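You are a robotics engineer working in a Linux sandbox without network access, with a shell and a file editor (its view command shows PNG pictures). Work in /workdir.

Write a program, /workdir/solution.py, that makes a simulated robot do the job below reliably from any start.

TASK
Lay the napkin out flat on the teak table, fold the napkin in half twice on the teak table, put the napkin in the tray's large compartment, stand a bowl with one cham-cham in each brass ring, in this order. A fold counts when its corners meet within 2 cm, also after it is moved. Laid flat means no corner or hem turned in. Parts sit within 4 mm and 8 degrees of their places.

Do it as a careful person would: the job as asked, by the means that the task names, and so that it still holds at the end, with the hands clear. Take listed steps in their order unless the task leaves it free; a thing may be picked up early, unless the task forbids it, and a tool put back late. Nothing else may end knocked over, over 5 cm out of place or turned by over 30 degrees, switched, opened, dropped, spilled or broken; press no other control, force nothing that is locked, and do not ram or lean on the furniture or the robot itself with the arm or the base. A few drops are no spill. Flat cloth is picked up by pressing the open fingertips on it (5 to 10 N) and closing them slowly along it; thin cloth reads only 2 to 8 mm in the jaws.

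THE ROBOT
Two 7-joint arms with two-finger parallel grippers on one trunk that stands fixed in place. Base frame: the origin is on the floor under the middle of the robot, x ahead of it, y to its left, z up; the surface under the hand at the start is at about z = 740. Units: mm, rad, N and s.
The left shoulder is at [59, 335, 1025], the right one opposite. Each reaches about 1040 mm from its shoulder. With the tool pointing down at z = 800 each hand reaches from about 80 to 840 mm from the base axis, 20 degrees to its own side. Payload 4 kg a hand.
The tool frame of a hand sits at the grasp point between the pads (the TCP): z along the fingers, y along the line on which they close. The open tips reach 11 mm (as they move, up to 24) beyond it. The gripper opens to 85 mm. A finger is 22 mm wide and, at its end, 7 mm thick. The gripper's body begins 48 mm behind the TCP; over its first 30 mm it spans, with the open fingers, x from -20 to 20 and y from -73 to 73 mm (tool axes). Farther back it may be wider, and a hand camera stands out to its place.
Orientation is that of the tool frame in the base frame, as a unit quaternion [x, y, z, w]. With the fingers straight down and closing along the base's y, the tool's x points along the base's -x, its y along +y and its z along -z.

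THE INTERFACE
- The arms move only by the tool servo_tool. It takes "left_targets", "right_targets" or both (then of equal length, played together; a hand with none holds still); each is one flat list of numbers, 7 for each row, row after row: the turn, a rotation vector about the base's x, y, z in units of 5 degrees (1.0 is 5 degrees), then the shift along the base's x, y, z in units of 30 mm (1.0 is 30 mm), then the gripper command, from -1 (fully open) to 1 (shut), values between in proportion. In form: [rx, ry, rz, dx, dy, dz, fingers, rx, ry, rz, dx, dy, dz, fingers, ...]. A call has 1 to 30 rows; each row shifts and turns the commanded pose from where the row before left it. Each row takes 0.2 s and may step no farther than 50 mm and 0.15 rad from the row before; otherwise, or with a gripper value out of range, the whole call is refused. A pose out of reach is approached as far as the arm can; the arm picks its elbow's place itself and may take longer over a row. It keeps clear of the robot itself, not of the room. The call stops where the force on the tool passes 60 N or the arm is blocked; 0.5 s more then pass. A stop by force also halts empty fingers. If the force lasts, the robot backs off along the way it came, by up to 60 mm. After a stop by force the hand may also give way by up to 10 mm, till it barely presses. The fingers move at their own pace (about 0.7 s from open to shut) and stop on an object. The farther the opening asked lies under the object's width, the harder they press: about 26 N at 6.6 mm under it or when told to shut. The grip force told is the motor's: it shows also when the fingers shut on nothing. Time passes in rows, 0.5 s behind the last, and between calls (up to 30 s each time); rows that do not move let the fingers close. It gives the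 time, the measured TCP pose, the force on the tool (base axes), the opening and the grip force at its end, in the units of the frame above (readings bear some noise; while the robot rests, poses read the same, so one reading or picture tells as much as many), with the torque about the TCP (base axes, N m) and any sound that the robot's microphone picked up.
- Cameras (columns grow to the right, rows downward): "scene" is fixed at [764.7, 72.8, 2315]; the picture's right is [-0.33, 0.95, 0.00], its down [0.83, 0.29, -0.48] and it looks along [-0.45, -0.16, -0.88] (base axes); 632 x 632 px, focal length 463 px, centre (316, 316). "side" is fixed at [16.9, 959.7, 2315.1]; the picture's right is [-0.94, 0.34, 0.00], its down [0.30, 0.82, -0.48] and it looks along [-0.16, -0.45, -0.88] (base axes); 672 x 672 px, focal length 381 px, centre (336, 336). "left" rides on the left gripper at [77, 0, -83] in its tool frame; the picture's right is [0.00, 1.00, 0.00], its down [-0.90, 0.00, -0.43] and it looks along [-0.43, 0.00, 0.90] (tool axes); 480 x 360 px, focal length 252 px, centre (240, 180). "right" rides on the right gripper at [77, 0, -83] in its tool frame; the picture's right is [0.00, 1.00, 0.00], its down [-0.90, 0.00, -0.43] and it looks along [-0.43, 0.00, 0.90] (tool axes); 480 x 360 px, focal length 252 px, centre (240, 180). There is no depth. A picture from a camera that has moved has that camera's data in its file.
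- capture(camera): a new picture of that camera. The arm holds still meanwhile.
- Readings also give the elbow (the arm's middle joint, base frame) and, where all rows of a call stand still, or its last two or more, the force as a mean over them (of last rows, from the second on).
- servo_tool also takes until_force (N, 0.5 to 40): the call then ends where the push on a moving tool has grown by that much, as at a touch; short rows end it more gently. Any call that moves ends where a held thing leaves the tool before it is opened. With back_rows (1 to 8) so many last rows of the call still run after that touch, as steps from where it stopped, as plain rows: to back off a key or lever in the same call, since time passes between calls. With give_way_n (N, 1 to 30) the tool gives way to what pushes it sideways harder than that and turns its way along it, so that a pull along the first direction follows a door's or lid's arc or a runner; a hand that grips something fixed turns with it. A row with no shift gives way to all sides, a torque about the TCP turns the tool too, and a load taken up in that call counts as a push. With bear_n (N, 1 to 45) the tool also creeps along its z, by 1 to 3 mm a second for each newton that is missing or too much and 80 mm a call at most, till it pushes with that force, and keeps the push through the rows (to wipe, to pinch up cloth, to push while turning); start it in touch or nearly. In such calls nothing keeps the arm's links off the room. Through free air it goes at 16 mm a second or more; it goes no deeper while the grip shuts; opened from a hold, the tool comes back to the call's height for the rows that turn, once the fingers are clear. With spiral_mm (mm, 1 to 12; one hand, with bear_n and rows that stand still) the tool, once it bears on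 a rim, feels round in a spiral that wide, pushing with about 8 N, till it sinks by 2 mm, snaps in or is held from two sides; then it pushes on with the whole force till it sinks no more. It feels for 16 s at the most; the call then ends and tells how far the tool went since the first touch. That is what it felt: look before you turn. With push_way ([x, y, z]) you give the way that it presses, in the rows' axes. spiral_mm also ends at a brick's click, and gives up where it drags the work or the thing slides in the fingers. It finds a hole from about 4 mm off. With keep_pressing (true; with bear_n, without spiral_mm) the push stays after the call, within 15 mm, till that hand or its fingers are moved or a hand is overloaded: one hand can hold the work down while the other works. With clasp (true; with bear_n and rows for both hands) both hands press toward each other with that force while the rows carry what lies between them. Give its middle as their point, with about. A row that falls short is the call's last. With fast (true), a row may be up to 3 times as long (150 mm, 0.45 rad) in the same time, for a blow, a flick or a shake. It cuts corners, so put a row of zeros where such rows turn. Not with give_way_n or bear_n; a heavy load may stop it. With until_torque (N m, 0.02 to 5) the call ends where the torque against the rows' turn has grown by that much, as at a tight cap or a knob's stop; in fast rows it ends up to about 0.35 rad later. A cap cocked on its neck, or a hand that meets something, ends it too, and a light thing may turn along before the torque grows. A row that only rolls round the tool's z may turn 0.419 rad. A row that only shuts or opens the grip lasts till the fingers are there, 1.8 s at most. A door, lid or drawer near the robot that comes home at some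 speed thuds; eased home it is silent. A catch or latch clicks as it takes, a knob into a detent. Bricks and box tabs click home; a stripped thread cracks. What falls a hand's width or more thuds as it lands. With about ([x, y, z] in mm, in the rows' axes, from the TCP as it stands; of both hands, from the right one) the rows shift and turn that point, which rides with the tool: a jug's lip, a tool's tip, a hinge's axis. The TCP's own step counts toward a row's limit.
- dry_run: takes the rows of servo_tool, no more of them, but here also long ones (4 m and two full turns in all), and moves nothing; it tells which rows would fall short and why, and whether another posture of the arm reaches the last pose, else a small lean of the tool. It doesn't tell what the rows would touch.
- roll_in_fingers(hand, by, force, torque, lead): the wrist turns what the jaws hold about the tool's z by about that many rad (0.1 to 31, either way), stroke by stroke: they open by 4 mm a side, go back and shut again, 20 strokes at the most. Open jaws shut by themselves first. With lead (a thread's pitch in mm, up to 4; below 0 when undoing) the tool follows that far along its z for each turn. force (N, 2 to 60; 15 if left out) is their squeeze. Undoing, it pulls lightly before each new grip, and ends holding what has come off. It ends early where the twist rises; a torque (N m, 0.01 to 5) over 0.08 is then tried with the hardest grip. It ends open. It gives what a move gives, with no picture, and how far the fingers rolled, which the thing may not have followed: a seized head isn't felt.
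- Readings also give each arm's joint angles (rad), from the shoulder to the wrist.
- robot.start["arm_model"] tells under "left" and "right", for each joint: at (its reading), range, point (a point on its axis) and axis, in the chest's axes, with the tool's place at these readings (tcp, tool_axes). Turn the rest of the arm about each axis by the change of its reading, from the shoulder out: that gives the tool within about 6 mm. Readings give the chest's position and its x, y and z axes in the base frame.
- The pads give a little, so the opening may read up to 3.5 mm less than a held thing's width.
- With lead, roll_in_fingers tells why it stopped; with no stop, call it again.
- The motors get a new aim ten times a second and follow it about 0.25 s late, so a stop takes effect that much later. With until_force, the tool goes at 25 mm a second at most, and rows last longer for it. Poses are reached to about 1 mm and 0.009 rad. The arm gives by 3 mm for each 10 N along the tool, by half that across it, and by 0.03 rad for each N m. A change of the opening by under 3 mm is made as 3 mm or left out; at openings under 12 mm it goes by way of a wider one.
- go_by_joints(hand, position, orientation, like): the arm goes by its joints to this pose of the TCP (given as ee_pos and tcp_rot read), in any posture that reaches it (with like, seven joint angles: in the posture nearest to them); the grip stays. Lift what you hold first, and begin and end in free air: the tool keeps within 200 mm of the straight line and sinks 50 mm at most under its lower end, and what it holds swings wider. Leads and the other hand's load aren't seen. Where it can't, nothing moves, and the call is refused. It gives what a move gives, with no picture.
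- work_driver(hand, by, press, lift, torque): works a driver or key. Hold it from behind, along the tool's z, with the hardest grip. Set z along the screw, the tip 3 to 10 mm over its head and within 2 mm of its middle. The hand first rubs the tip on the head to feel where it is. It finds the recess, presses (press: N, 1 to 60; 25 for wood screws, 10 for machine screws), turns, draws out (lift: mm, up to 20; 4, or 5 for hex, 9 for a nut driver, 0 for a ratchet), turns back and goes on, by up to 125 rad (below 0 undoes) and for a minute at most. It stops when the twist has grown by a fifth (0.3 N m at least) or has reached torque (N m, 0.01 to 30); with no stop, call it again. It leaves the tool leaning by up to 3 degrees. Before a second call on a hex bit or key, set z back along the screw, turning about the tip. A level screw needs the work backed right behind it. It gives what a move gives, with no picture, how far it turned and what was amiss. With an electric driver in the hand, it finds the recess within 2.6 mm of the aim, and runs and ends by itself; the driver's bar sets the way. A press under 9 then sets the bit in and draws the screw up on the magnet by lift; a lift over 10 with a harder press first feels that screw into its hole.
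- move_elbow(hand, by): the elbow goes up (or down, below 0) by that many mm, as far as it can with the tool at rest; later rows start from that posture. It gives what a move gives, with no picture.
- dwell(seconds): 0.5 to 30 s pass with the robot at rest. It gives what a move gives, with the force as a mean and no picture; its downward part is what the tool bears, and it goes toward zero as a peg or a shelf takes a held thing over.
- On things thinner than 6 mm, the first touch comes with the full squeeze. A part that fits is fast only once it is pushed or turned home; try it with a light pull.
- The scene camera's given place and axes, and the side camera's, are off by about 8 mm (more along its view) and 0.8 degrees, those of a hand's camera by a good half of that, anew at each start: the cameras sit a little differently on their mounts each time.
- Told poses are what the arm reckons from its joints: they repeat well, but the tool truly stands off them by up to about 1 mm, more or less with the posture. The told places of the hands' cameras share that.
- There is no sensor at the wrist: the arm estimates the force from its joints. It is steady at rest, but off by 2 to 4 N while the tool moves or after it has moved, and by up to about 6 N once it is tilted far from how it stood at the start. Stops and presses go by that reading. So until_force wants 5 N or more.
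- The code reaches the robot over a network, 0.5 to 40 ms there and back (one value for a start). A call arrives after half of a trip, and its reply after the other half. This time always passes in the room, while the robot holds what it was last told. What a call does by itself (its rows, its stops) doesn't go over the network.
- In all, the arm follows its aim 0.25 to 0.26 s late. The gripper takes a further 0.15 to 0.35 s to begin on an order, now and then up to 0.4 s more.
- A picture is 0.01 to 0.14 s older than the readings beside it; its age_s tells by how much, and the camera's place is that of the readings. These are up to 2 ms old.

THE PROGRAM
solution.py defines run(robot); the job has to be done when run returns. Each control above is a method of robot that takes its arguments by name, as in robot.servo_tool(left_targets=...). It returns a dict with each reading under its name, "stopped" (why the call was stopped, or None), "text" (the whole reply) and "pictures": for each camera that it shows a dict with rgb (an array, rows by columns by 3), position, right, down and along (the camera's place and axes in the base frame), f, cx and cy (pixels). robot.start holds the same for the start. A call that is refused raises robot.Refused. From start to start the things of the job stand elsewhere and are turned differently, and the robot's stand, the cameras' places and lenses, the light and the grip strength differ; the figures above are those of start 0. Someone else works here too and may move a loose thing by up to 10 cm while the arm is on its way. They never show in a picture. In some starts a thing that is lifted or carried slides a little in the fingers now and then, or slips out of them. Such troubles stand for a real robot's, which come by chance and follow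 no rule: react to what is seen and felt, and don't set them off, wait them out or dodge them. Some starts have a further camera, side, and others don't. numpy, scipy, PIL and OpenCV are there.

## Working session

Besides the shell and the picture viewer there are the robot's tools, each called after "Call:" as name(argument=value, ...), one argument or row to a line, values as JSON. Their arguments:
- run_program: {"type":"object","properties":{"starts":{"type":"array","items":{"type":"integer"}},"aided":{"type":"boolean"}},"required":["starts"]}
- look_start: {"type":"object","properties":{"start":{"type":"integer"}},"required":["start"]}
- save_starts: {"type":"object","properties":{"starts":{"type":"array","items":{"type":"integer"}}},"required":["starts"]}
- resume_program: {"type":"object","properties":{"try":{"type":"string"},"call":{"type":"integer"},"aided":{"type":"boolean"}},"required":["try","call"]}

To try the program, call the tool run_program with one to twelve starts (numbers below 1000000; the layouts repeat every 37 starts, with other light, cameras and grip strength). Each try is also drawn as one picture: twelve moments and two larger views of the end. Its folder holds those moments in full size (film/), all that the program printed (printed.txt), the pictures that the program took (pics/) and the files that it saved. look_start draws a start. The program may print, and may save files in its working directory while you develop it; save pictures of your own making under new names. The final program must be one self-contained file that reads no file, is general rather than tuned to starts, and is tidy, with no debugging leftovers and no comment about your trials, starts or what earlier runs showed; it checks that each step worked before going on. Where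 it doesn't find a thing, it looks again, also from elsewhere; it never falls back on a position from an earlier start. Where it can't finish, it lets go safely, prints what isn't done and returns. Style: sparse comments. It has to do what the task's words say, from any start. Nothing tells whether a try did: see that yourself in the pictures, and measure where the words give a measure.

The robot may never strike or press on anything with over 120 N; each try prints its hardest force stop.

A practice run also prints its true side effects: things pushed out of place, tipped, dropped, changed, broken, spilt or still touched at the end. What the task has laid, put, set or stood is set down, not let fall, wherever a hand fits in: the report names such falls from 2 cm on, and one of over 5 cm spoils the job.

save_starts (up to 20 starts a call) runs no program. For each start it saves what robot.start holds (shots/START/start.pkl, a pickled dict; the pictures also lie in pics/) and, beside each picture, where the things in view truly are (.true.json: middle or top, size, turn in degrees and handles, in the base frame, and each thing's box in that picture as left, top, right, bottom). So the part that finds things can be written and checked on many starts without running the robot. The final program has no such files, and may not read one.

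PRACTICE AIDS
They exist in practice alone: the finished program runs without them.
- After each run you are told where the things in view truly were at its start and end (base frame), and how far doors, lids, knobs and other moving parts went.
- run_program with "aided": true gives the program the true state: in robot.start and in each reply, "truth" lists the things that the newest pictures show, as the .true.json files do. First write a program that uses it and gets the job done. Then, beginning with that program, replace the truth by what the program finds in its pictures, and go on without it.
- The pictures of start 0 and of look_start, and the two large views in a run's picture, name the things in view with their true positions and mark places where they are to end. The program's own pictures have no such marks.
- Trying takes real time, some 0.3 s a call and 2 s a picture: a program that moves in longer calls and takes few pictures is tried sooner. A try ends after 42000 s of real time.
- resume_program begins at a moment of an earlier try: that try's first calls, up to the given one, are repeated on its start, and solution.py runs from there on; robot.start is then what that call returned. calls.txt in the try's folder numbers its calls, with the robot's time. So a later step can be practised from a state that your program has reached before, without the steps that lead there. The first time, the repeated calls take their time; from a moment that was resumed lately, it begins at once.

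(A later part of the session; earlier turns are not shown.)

```bash
cd /workdir; ls dev sim; wc -l dev/p*.py dev/tail.py
```

```text
dev:
ba.pkl
ba.py
base0.py
base1.py
base2.py
caps.py
cl.py
e1.py
e10.py
e11.py
e2.py
e3.py
e4.py
e5.py
e6.py
e7.py
e8.py
e9.py
emb.py
f2.py
fc.py
keys0.py
m0.png
m20.png
mk.sh
mont.py
n.png
off
off.py
p1.py
p1n.py
p2.py
p3.py
p4.py
p4_020.py
p4_028.py
p4_033.py
p4_047.py
p4_048.py
res.sh
rt.py
rv.py
s1.py
states.py
sum.py
t.png
t1.png
t1.py
t10.py
t11.py
t12.py
t13.py
t14.py
t15.py
t16.py
t17.py
t18.py
t19.py
t2.py
t3.py
t4.py
t5.py
t6.py
t7.py
t8.py
t9.py
tail.py
tile.py
ts1.png
ts2.png
vt.py
x1.py
x10.py
x11.py
x12.py
x13.py
x14.py
x15.py
x16.py
x17.py
x2.py
x3.py
x4.py
x5.py
x6.py
x7.py
x8.py
x9.py
xc.py
zc.py

sim:
a.py
b.py
bad.pkl
c.py
e.py
go.sh
jobs1
jobs2
l.py
last.pkl
lasts1.pkl
lasts2.pkl
m.py
out1
out2
sec.py
strip.pkl
strip1.pkl
v.py
vv.py
w.py
   385 dev/p1.py
   359 dev/p1n.py
   186 dev/p2.py
   365 dev/p3.py
   431 dev/p4.py
   293 dev/p4_020.py
   310 dev/p4_028.py
   382 dev/p4_033.py
   403 dev/p4_047.py
   427 dev/p4_048.py
    67 dev/tail.py
  3608 total
```

```bash
cd /workdir; cat dev/p4.py
```

```text
# ---------------------------------------------------------------- the napkin

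def raised(poses, by, width=None, **pace):
    return dict({hand: changed(p, z=p[2] + by, width=width) for hand, p in poses.items()}, **pace)


def upright(hand, p):
    """The pose, leaning only so that both fingertips stay equally high, with their lowest edge at its height."""
    p = leaned(hand, p, way(p[3]), 2 * int(20 - norm(p[4:6]) / 2))
    return changed(p, z=p[2] + FINGER / 2 * abs(tool_frame(p)[1].as_matrix()[2, 0]))


def first_possible(plan, options):
    for option in options[:-1]:
        with contextlib.suppress(Trouble):
            return plan(*option)
    return plan(*options[-1])


class Hold:
    """The hands that hold the napkin, moved as one."""

    def __init__(self, grips):
        self.centre = np.mean([p[:2] for p in grips.values()], 0)
        self.grips = {hand: changed(p, -self.centre) for hand, p in grips.items()}

    def but(self, wider=0.0, turn=0.0, splay=0.0):
        """The same hold, with the hands farther apart, turned, or leaning toward their own sides."""
        spin = np.array([way(turn), way(turn + 90)])
        return Hold({hand: pose((p[:2] + wider * unit(p[:2])) @ spin, 0, p[3] + turn, 0, p[4:6] @ spin - (0, SIDE[hand] * splay))
                     for hand, p in self.grips.items()})

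    def at(self, xy, height, width=0, step=30):
        leg = {'step': step}
        for hand, p in self.grips.items():
            p = changed(p, xy, CLOTH + height, width)
            p[3] = nearest(yaws(hand, p, p[3], 5), p[3])
            leg[hand] = leaned(hand, p)
            leg[hand][2] += FINGER / 2 * np.sin(np.radians(norm(leg[hand][4:6]))) + width / 2 * abs(tool_frame(leg[hand])[1].as_matrix()[2, 1])
            if height < 10:
                with contextlib.suppress(Trouble):
                    leg[hand] = upright(hand, p)
        return leg

    def laying(self, end, ahead, hanging, brush, low):
        """Legs that brush the hanging edge along the table, so that it trails, and lay the rest after it."""
        curve = ((0.85, hanging - 20), (0.62, 0.72 * hanging), (0.42, 0.54 * hanging), (0.26, 0.33 * hanging), (0.15, 0.15 * hanging))
        return [self.at(end - (0.85 * hanging + 15 + brush) * ahead, hanging + 14),
                *(self.at(end - (left * hanging + 15) * ahead, height, step=22) for left, height in curve),
                self.at(end - 15 * ahead, low, step=14), self.at(end, low, step=9)]

    def releasing(self, end, ahead, drag):
        """Legs that set the pinches down, draw the corners out of them, and slide on until the cloth behind is smooth."""
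        wide = self.but(wider=26)
        return [self.at(end, -1.5, step=7), {}, *(self.but(wider=width / 2).at(end, -1.5, width) for width in range(7, 43, 7)), {}, {},
                wide.at(end, -1.5, 42, step=4), wide.at(end + drag * ahead, -1.5, 42, step=8), {}, wide.at(end + drag * ahead, 60, 42)]


def by_corners(half, hands=HANDS):
    return Hold({hand: pose((0, half * SIDE[hand]), 0, 180 * SIDE[hand], 0) for hand in hands})


class Folder:
    """Spreads, folds and stows the napkin."""

    def __init__(self, scene, server):
        self.scene, self.arms, self.server = scene, scene.arms, server
        self.pushed, self.pulls, self.straight, self.misses, self.folded = 0.0, 0, 0, 0, False

    @property
    def front(self):
        """Where the near hem of the flat napkin is to lie."""
        return max(self.scene.table[0, 0] + 35, min(300, self.scene.table[1, 0] - 470))

    def room(self, centre, radius):
        """How wide a lane a dish leaves for the napkin beside the tray."""
        beside = self.front - 40 - radius < centre[0] < self.front + NAPKIN + 60 + radius
        return centre[1] - radius - self.scene.tray[1, 1] if beside else np.inf

    @property
    def lane(self):
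        return self.scene.tray[1, 1] + min(LANE + 25, *(self.room(*dish) for dish in self.scene.dishes())) / 2

    @property
    def middle(self):
        return np.array([self.front + NAPKIN / 2, self.lane])

    @property
    def compartment(self):
        low, high = self.scene.tray
        return np.array([high[0] - (high[1] - low[1]) / 2, (low[1] + high[1]) / 2])

    def clear_lane(self):
        """Tells whether anything had to be moved."""
        scene, moved = self.scene, False
        for index, bowl in enumerate(scene.bowls):
            if self.room(bowl, BOWL_RADIUS) < LANE - 12:
                hand = nearer_hand(bowl + (0, 200))
                spot = scene.free_spot(bowl, [hand], bowl, scene.tray[1, 1] + LANE + 15 + BOWL_RADIUS)
                self.server.move_bowl(hand, index, spot)
                moved = True
        by = min(LANE - self.room(scene.plate, PLATE_RADIUS), 40 - self.pushed)
        if by > 12:
            self.server.push_plate(by)
            self.pushed, moved = self.pushed + by, True
        return moved

    def grip(self, hand, spot, yaw, width, lean=(0, 0)):
        """A pose with both fingertips on the cloth, clear of the dishes and the tray's walls."""
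        tips = [spot + side * (width / 2 + 4) * way(yaw + 90) for side in (1, -1)]
        if not all(self.scene.free(tip, 11) for tip in tips) or not any(abs(turn - yaw) < 1 for turn in yaws(hand, spot, yaw, 360)):
            raise Trouble('the fingers have no room')
        p = pose(spot, CLOTH + self.scene.floor(spot) - TABLE, yaw, width, lean)
        if width:
            return upright(hand, p)
        p = leaned(hand, p, most=30)
        return changed(p, z=p[2] + FINGER / 2 * np.sin(np.radians(norm(p[4:6]))))

    def hover(self, grips):
        self.arms.travel({hand: leaned(hand, changed(grip, z=CLEAR)) for hand, grip in grips.items()})

    def centred(self, hand, grip):
        """The grip, shifted so that the stripe below the hand runs midway between the fingers."""
        plan = Plan([self.arms.look(hand, past_fingers=True)], CLOTH, grip, 40, 0.5)
        return changed(grip, plan.stripe(grip[:2], way(grip[3] + 90)) - grip[:2])

    def press(self, grips, force):
        """Sets the fingertips on the cloth; gives the poses at which they bear with this force."""
        arms = self.arms
        pressed = {hand: changed(grip, z=grip[2] - 0.33 * force) for hand, grip in grips.items()}
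        arms.move(raised(pressed, 28), rest=2)
        unloaded = {hand: arms.force(hand)[2] for hand in grips}
        arms.move(raised(pressed, 6, step=12), pressed, rest=2)
        for hand in grips:
            missing = force - (arms.force(hand)[2] - unloaded[hand])
            pressed[hand] = changed(pressed[hand], z=pressed[hand][2] - np.clip(0.3 * missing, -4, 2) * (abs(missing) > 2))
        return pressed

    def pinch(self, grips, still=None):
        """Presses the open fingertips on the cloth and closes them along it. Still tells on which side a tip stays put."""
        arms, pressed = self.arms, self.press(grips, PRESS)
        opening = max(grip[6] for grip in grips.values())
        legs = [{hand: changed(p, done * opening / 2 * still[hand] if still else 0, width=(1 - done) * opening)
                 for hand, p in pressed.items()} for done in np.linspace(0, 1, int(opening / 6.5) + 1)]
        arms.move(*legs, rest=2)
        for _ in range(3):
            if max(arms.width(hand) for hand in grips) > 3.2:
                arms.move(legs[-1], rest=2)
        arms.move(raised(legs[-1], 8, step=8), rest=1)
        self.check_hold(grips)
        arms.move(raised(legs[-1], 25, step=9))

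    def check_hold(self, hands):
        if min(map(self.arms.width, hands)) < 1:
            raise Trouble('the fingers do not hold the cloth')

    def hems(self, cloth):
        """Pairs of tips for the two hands, those most like the ends of the near hem first."""
        pairs = []
        for first, second in itertools.permutations(cloth.corners, 2):
            chord, arc = first.place - second.place, (second.index - first.index) % len(cloth.outline)
            if 110 < norm(chord) < NAPKIN + 25 and chord[1] > 0.2 * norm(chord) and arc < 0.55 * len(cloth.outline):
                cost = abs(arc - NAPKIN) / 150 + 0.8 * (1 - unit(chord)[1]) + 0.001 * (first.place + second.place)[0]
                pairs.append((cost - first.likeness - second.likeness, {'left': first, 'right': second}))
        return [tips for _, tips in sorted(pairs, key=lambda pair: pair[0])]

    def corner_grip(self, hand, tip, yaw):
        """A pinch that closes along the hem from this tip toward the other hand."""
        side = heading(tip.inward) + 45 * SIDE[hand]
        return self.grip(hand, tip.place + 14 * way(side) + FIRST_STRIPE * way(side - 90 * SIDE[hand]), yaw, PINCH)

    def corner_grips(self, tips):
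        """Pinches for two tips, or None where the hands cannot make them."""
        square = heading(tips['left'].place - tips['right'].place) - 90
        askew = {hand: wrapped(heading(tip.inward) + 45 * SIDE[hand] - square) for hand, tip in tips.items()}
        for most in (40, 25):
            with contextlib.suppress(Trouble):
                grips = {hand: self.corner_grip(hand, tip, square + np.clip(askew[hand], -most, most) + 180 * SIDE[hand])
                         for hand, tip in tips.items()}
                if max(map(abs, askew.values())) < most + 20 and gap_between(*grips.values()) > 30:
                    return grips

    def pinch_corners(self, grips):
        self.hover(grips)
        self.pinch(grips, {hand: way(grip[3] + 90 * SIDE[hand]) for hand, grip in grips.items()})

    def pulling(self, tips):
        """Where shut fingers start and end that slide two tips apart, or None where the hands cannot do it."""
        scene, starts, ends = self.scene, {}, {}
        along = unit(unit(tips['left'].place - tips['right'].place) + (0, 0.5))
        half = (NAPKIN / 2 - 12) * along
        middle = (tips['left'].place + tips['right'].place) / 2 + 12 * left_of(along)
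        middle = np.array([np.clip(middle[0], scene.table[0, 0] + 40 + abs(half[0]), self.front + 220),
                           np.clip(middle[1], self.lane - 145 + half[1], self.lane + 145 - half[1])])
        with contextlib.suppress(Trouble):
            for hand, tip in tips.items():
                spots = [tip.place + depth * tip.inward for depth in (14, 24, 34, 44)]
                spot = next((spot for spot in spots if scene.free(spot, 16)), spots[0])
                turn = wrapped(heading(along) - 90 - 45 * SIDE[hand] - heading(tip.inward))
                end = middle + SIDE[hand] * half + spot - spots[0]
                yaw = nearest(yaws(hand, end, heading(tip.inward) + turn + 90, 180), 210 * SIDE[hand])
                starts[hand] = self.grip(hand, spot, nearest(yaws(hand, spot, yaw - turn, 5), yaw - turn), 0)
                ends[hand] = self.grip(hand, end, yaw, 0)
            if gap_between(*starts.values()) > 8:
                return starts, ends

    def pull_apart(self, starts, ends):
        self.hover(starts)
        pressed = self.press(starts, 6)
        ends = {hand: changed(ends[hand], z=ends[hand][2] + pressed[hand][2] - starts[hand][2]) for hand in HANDS}
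        self.arms.move(pressed, dict(ends, step=9), {}, raised(ends, 30, step=15))

    def stretch(self, half, xy, height):
        """Takes the hands apart until the cloth between them is just taut."""
        pulls = []
        while half < NAPKIN / 2 - 8:
            half += 4
            self.arms.move(by_corners(half).at(xy, height))
            self.check_hold(HANDS)
            pulls.append((self.arms.force('right')[1] - self.arms.force('left')[1]) / 2)
            tension = pulls[-1] - min(2.2, np.median(pulls[:-1] or [2.2]))
            if tension > 2.3:
                return by_corners(half + (0.6 - tension) / 1.2)
        return by_corners(half)

    def spreading(self, hold, turn, brush):
        """Legs that turn the hanging napkin and lay it out with its held hem leading."""
        ahead = way(180 + turn)
        end = self.middle + (NAPKIN / 2 - 34) * ahead
        start = end - (0.85 * HANGING + 15 + brush) * ahead
        if start[0] > self.arms.wall - 120:
            raise Trouble('the wall is too near')
        turned = [hold.but(turn=done * turn, splay=done * 14 * bool(turn)) for done in (0.33, 0.67, 1)]
        legs = [hold.at(self.middle + (k + 1) / 3 * (start - self.middle), NAPKIN + 10, step=22) for k, hold in enumerate(turned)]
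        return [*legs, {'rows': 3}, *turned[-1].laying(end, ahead, HANGING, brush, 4), *turned[-1].releasing(end, ahead, 20)]

    def spread(self, grips, turn):
        """Hangs the napkin up by two tips and lays it out. Turned, it lies with a side hem toward the robot."""
        self.pinch_corners(grips)
        left, right = (self.arms.pose[hand][:2] for hand in HANDS)
        half, self.scene.napkin = np.clip(norm(left - right) / 2 - 6, 72, 93), self.middle
        self.arms.move(by_corners(half).at((0.35 * (left + right)[0] + 0.3 * self.middle[0], self.lane), 150),
                       by_corners(half).at(self.middle, NAPKIN + 20, step=36))
        hold = self.stretch(half, self.middle, NAPKIN + 20)
        ways = [(hold, side, brush) for side in (turn, -turn) for brush in (170, 130, 90, 60) if brush <= {0: 170, -90: 130, 90: 90}[side]]
        self.arms.move(*first_possible(self.spreading, ways))

    def toss(self, cloth):
        """Takes the napkin by its best tip and draws it out, so that it lies in a new way."""
        options = []
        for tip, hand in itertools.product(cloth.corners, HANDS):
            for yaw in yaws(hand, tip.place, heading(tip.inward) + 225 * SIDE[hand], 360):
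                with contextlib.suppress(Trouble):
                    options.append((abs(abs(yaw) - 180) / 900 - tip.likeness, {hand: self.corner_grip(hand, tip, yaw)}))
        options = [grips for _, grips in sorted(options, key=lambda option: option[0])]
        for hand, yaw in itertools.product(HANDS, (180, 90)):
            with contextlib.suppress(Trouble):
                options.append({hand: self.grip(hand, cloth.centre, yaw * SIDE[hand], PINCH)})
        if not options:
            raise Trouble('the napkin offers no place to pinch')
        grips = options[self.misses % len(options)]
        self.pinch_corners(grips)
        self.draw_out(*grips)

    def draw_out(self, hand):
        """Drags the napkin aslant by one tip, so that a hem from it trails toward the other hand."""
        hold, ahead = by_corners(0, [hand]), way(180 - 38 * SIDE[hand])
        end = np.array([self.front + 40, self.lane + 105 * SIDE[hand]])
        self.scene.napkin, self.folded = self.middle + (50, 0), False
        self.arms.move({OTHER[hand]: aside(OTHER[hand]), hand: leaned(hand, changed(self.arms.pose[hand], z=CLOTH + 250))})
        self.arms.move(*first_possible(hold.laying, [(end, ahead, hanging, 60, 4) for hanging in (330, 250, 170)]), *hold.releasing(end, ahead, 10))

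    def let_go(self):
        """Lays down cloth that is still held up."""
        arms = self.arms
        hands = [hand for hand, p in arms.pose.items() if p[6] < 1 and arms.width(hand) > 0.6 and p[2] > CLOTH + 40]
        if len(hands) == 1:
            self.draw_out(*hands)
        elif hands:
            self.scene.napkin = self.middle
            hold = Hold(arms.pose)
            arms.move(hold.at(self.middle + (80, 0), arms.pose['left'][2] - CLOTH), hold.at(self.middle - (100, 0), 14))

    def open_up(self, cloth):
        """Takes one step toward a flat napkin. A hem hangs straight below a true corner, and the next hang is by that hem."""
        for tips in self.hems(cloth)[:4] if self.misses < 2 and not self.folded else ():
            grips, pull = self.corner_grips(tips), self.pulling(tips)
            chord = norm(tips['left'].place - tips['right'].place)
            heaped = cloth.area < 0.5 * NAPKIN ** 2 and chord < 280
            if pull and self.pulls < (heaped if grips else 2):
                self.pulls += 1
                return self.pull_apart(*pull)
            if grips:
                clean = all(tip.clean for tip in tips.values()) or chord > 296 and min(tip.square for tip in tips.values()) > 0.65
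                self.pulls, self.straight = 0, self.straight + 1 if clean and self.straight < 2 else 0
                return self.spread(grips, 0 if self.straight else 90 * SIDE[max(HANDS, key=lambda hand: tips[hand].likeness)])
        self.pulls = 0
        self.toss(cloth)

    def attempt(self, step, cloth):
        """Takes a step, recovers if need be, and looks at what came of it."""
        try:
            step(cloth)
            self.misses = 0
        except Trouble as trouble:
            self.misses += 1
            recover(self, trouble)
        return self.scene.look_at_napkin()

    def lay_flat(self):
        self.scene.survey()
        cloth = self.scene.look_at_napkin(None if self.clear_lane() else self.scene.shots[-2:])
        for _ in range(12):
            off = cloth.centre - self.middle
            if cloth.lies_flat() and off[0] < 50 and abs(off[1]) < 40 and abs(cloth.skew()) < 20 and self.misses < 3:
                return cloth
            cloth = self.attempt(self.open_up, cloth)
            if self.clear_lane():
                cloth = self.scene.look_at_napkin()
        raise Trouble('the napkin does not lie flat')

    def folding(self, hold, turn, end, ahead, hanging, brush):
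        """Legs that lift the napkin by its middle, so that the halves hang together, lay them down and tip the crease over."""
        lift, hold = hold.at(hold.centre, hanging + 28, step=20), hold.but(turn=turn)
        start, *legs = hold.laying(end, ahead, hanging, brush, 13)
        return ([lift, dict(raised({hand: start[hand] for hand in hold.grips}, 14), step=20), {'rows': 4}, start, *legs],
                [dict(hold.at(end + 12 * ahead, 13, 24), rows=2), {}, {}, hold.at(end + 43 * ahead, 14, 24, step=12),
                 hold.at(end + 43 * ahead, 60, 24)])

    def fold(self, grips, moves, centre):
        self.pinch(grips)
        self.folded, self.scene.napkin = True, centre
        for legs in moves:
            self.arms.move(*legs)

    def fold_first(self, cloth):
        near_right, far_right, far_left, near_left = cloth.quadrangle()
        along = unit(far_right + far_left - near_right - near_left)
        middles = {'left': (near_left + far_left) / 2, 'right': (near_right + far_right) / 2}
        grips = {}
        for hand, side in SIDE.items():
            yaw = heading(along) + 90 * side
            grips[hand] = self.grip(hand, middles[hand] - 15 * way(yaw), yaw, PINCH)
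        self.hover(grips)
        grips = {hand: self.centred(hand, grip) for hand, grip in grips.items()}
        beside = min(abs(self.lane - shoulder[1]) for shoulder in SHOULDER.values())
        end = np.array([max(self.front + 50, 500 - 0.65 * beside), self.lane])
        self.fold(grips, self.folding(Hold(grips), -heading(along), end, way(180), HALF_HANGING, 110), end + (50, 0))

    def fold_second(self, cloth):
        """Takes the napkin's centre, where the layers are joined, and tips it so that all corners hang straight below."""
        near_right, far_right, far_left, near_left = cloth.quadrangle()
        out = left_of(unit(near_right + far_right - far_left - near_left))
        spot, end = (near_right + near_left) / 2 + 24 * out, np.array([self.front + 100, self.scene.tray[1, 1] + 72])
        options = []
        for hand, lean in itertools.product(HANDS, (22, 28, 34)):
            with contextlib.suppress(Trouble):
                grip = self.grip(hand, spot, heading(out) + 180 * SIDE[hand], PINCH, lean * out)
                tipped = pose(spot + 60 * out, 0, grip[3], 0, grip[4:6] - 42 * out)
                moves = self.folding(Hold({hand: tipped}), -heading(out), end, way(-90), QUARTER_HANGING, 80)
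                strain = max(norm(leg[hand][4:6] - (tipped[4:6] @ out, 0)) for leg in moves[0][1:] if hand in leg)
                options.append((strain + 0.3 * lean + 0.01 * norm(spot - SHOULDER[hand][:2]), hand, grip, moves))
        if not options:
            raise Trouble('the napkin is out of reach')
        _, hand, grip, moves = min(options, key=lambda option: option[0])
        self.hover({hand: grip})
        self.fold({hand: self.centred(hand, grip)}, moves, end + (0, 80))

    def stow(self, cloth):
        """Scoops up the second crease and draws the napkin over the rim into the large compartment."""
        corners = cloth.quadrangle()
        corners = np.roll(corners, -np.argmax([unit(corners[k - 3] - corners[k]) @ way(25) for k in range(4)]), 0)
        crease = unit(corners[1] - corners[0])
        spot, end = corners[:2].mean(0) - 8 * crease + 12 * left_of(crease), self.compartment + (-8, -56)
        hand = min(HANDS, key=lambda hand: max(norm(place - SHOULDER[hand][:2]) for place in (spot, end)))
        grips = {hand: self.grip(hand, spot, heading(crease) + 180 * SIDE[hand], 40) + (0, 0, 0.5, 0, *(7 * left_of(crease)), 0)}
        self.hover(grips)
        self.pinch(grips, {hand: left_of(crease)})
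        hold, self.scene.napkin = by_corners(0, [hand]), self.compartment
        self.arms.move(hold.at((end[0], self.scene.tray[1, 1]), 42, step=12), hold.at(end + (0, 40), 36, step=16), hold.at(end, 14, step=10))
        self.arms.move(dict(hold.at(end - (0, 10), 14, 24), rows=2), {}, {}, hold.at(end - (0, 24), 20, 24, step=8),
                       hold.at(end - (0, 40), 26, 24, step=8), hold.at(end - (0, 40), 70, 24))

    def stowed(self, cloth):
        return cloth.measures(NAPKIN / 2, NAPKIN / 2, 30) and abs(cloth.outline - self.compartment).max() < 106

    def fold_and_stow(self):
        cloth = self.lay_flat()
        states = (Cloth.lies_flat, lambda cloth: cloth.measures(NAPKIN / 2, NAPKIN, 21),
                  lambda cloth: cloth.measures(NAPKIN / 2, NAPKIN / 2, 22), self.stowed)
        for step, before, after in zip((self.fold_first, self.fold_second, self.stow), states, states[1:]):
            for _ in range(3):
                cloth = self.attempt(step, cloth)
                if after(cloth) or not before(cloth):
                    break
            if not after(cloth):
                raise Trouble('the napkin does not lie as it should')


def recover(folder, trouble):
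    """Sets down what the hands hold and opens them."""
    print('Trying again:', trouble)
    arms = folder.arms
    for step in (folder.server.put_back, folder.let_go):
        with contextlib.suppress(Trouble):
            step()
    for hand in HANDS:
        with contextlib.suppress(Trouble):
            p = arms.pose[hand]
            if p[6] < OPEN:
                arms.move({hand: changed(p, z=p[2] + 3, width=min(OPEN, max(p[6], arms.width(hand) + 12, 34))), 'rows': 2}, rest=2)


def run(robot):
    scene = Scene(Arms(robot))
    server = Server(scene)
    folder = Folder(scene, server)
    for job, tries, name in ((folder.fold_and_stow, TRIES, 'the napkin is not folded twice and in the tray'),
                             (server.serve, 8, 'the bowls are not in the rings with a cham-cham each')):
        for _ in range(tries):
            try:
                job()
                break
            except Trouble as trouble:
                recover(folder, trouble)
        else:
            print('Not done:', name)
    with contextlib.suppress(Trouble):
        scene.arms.travel({})
```

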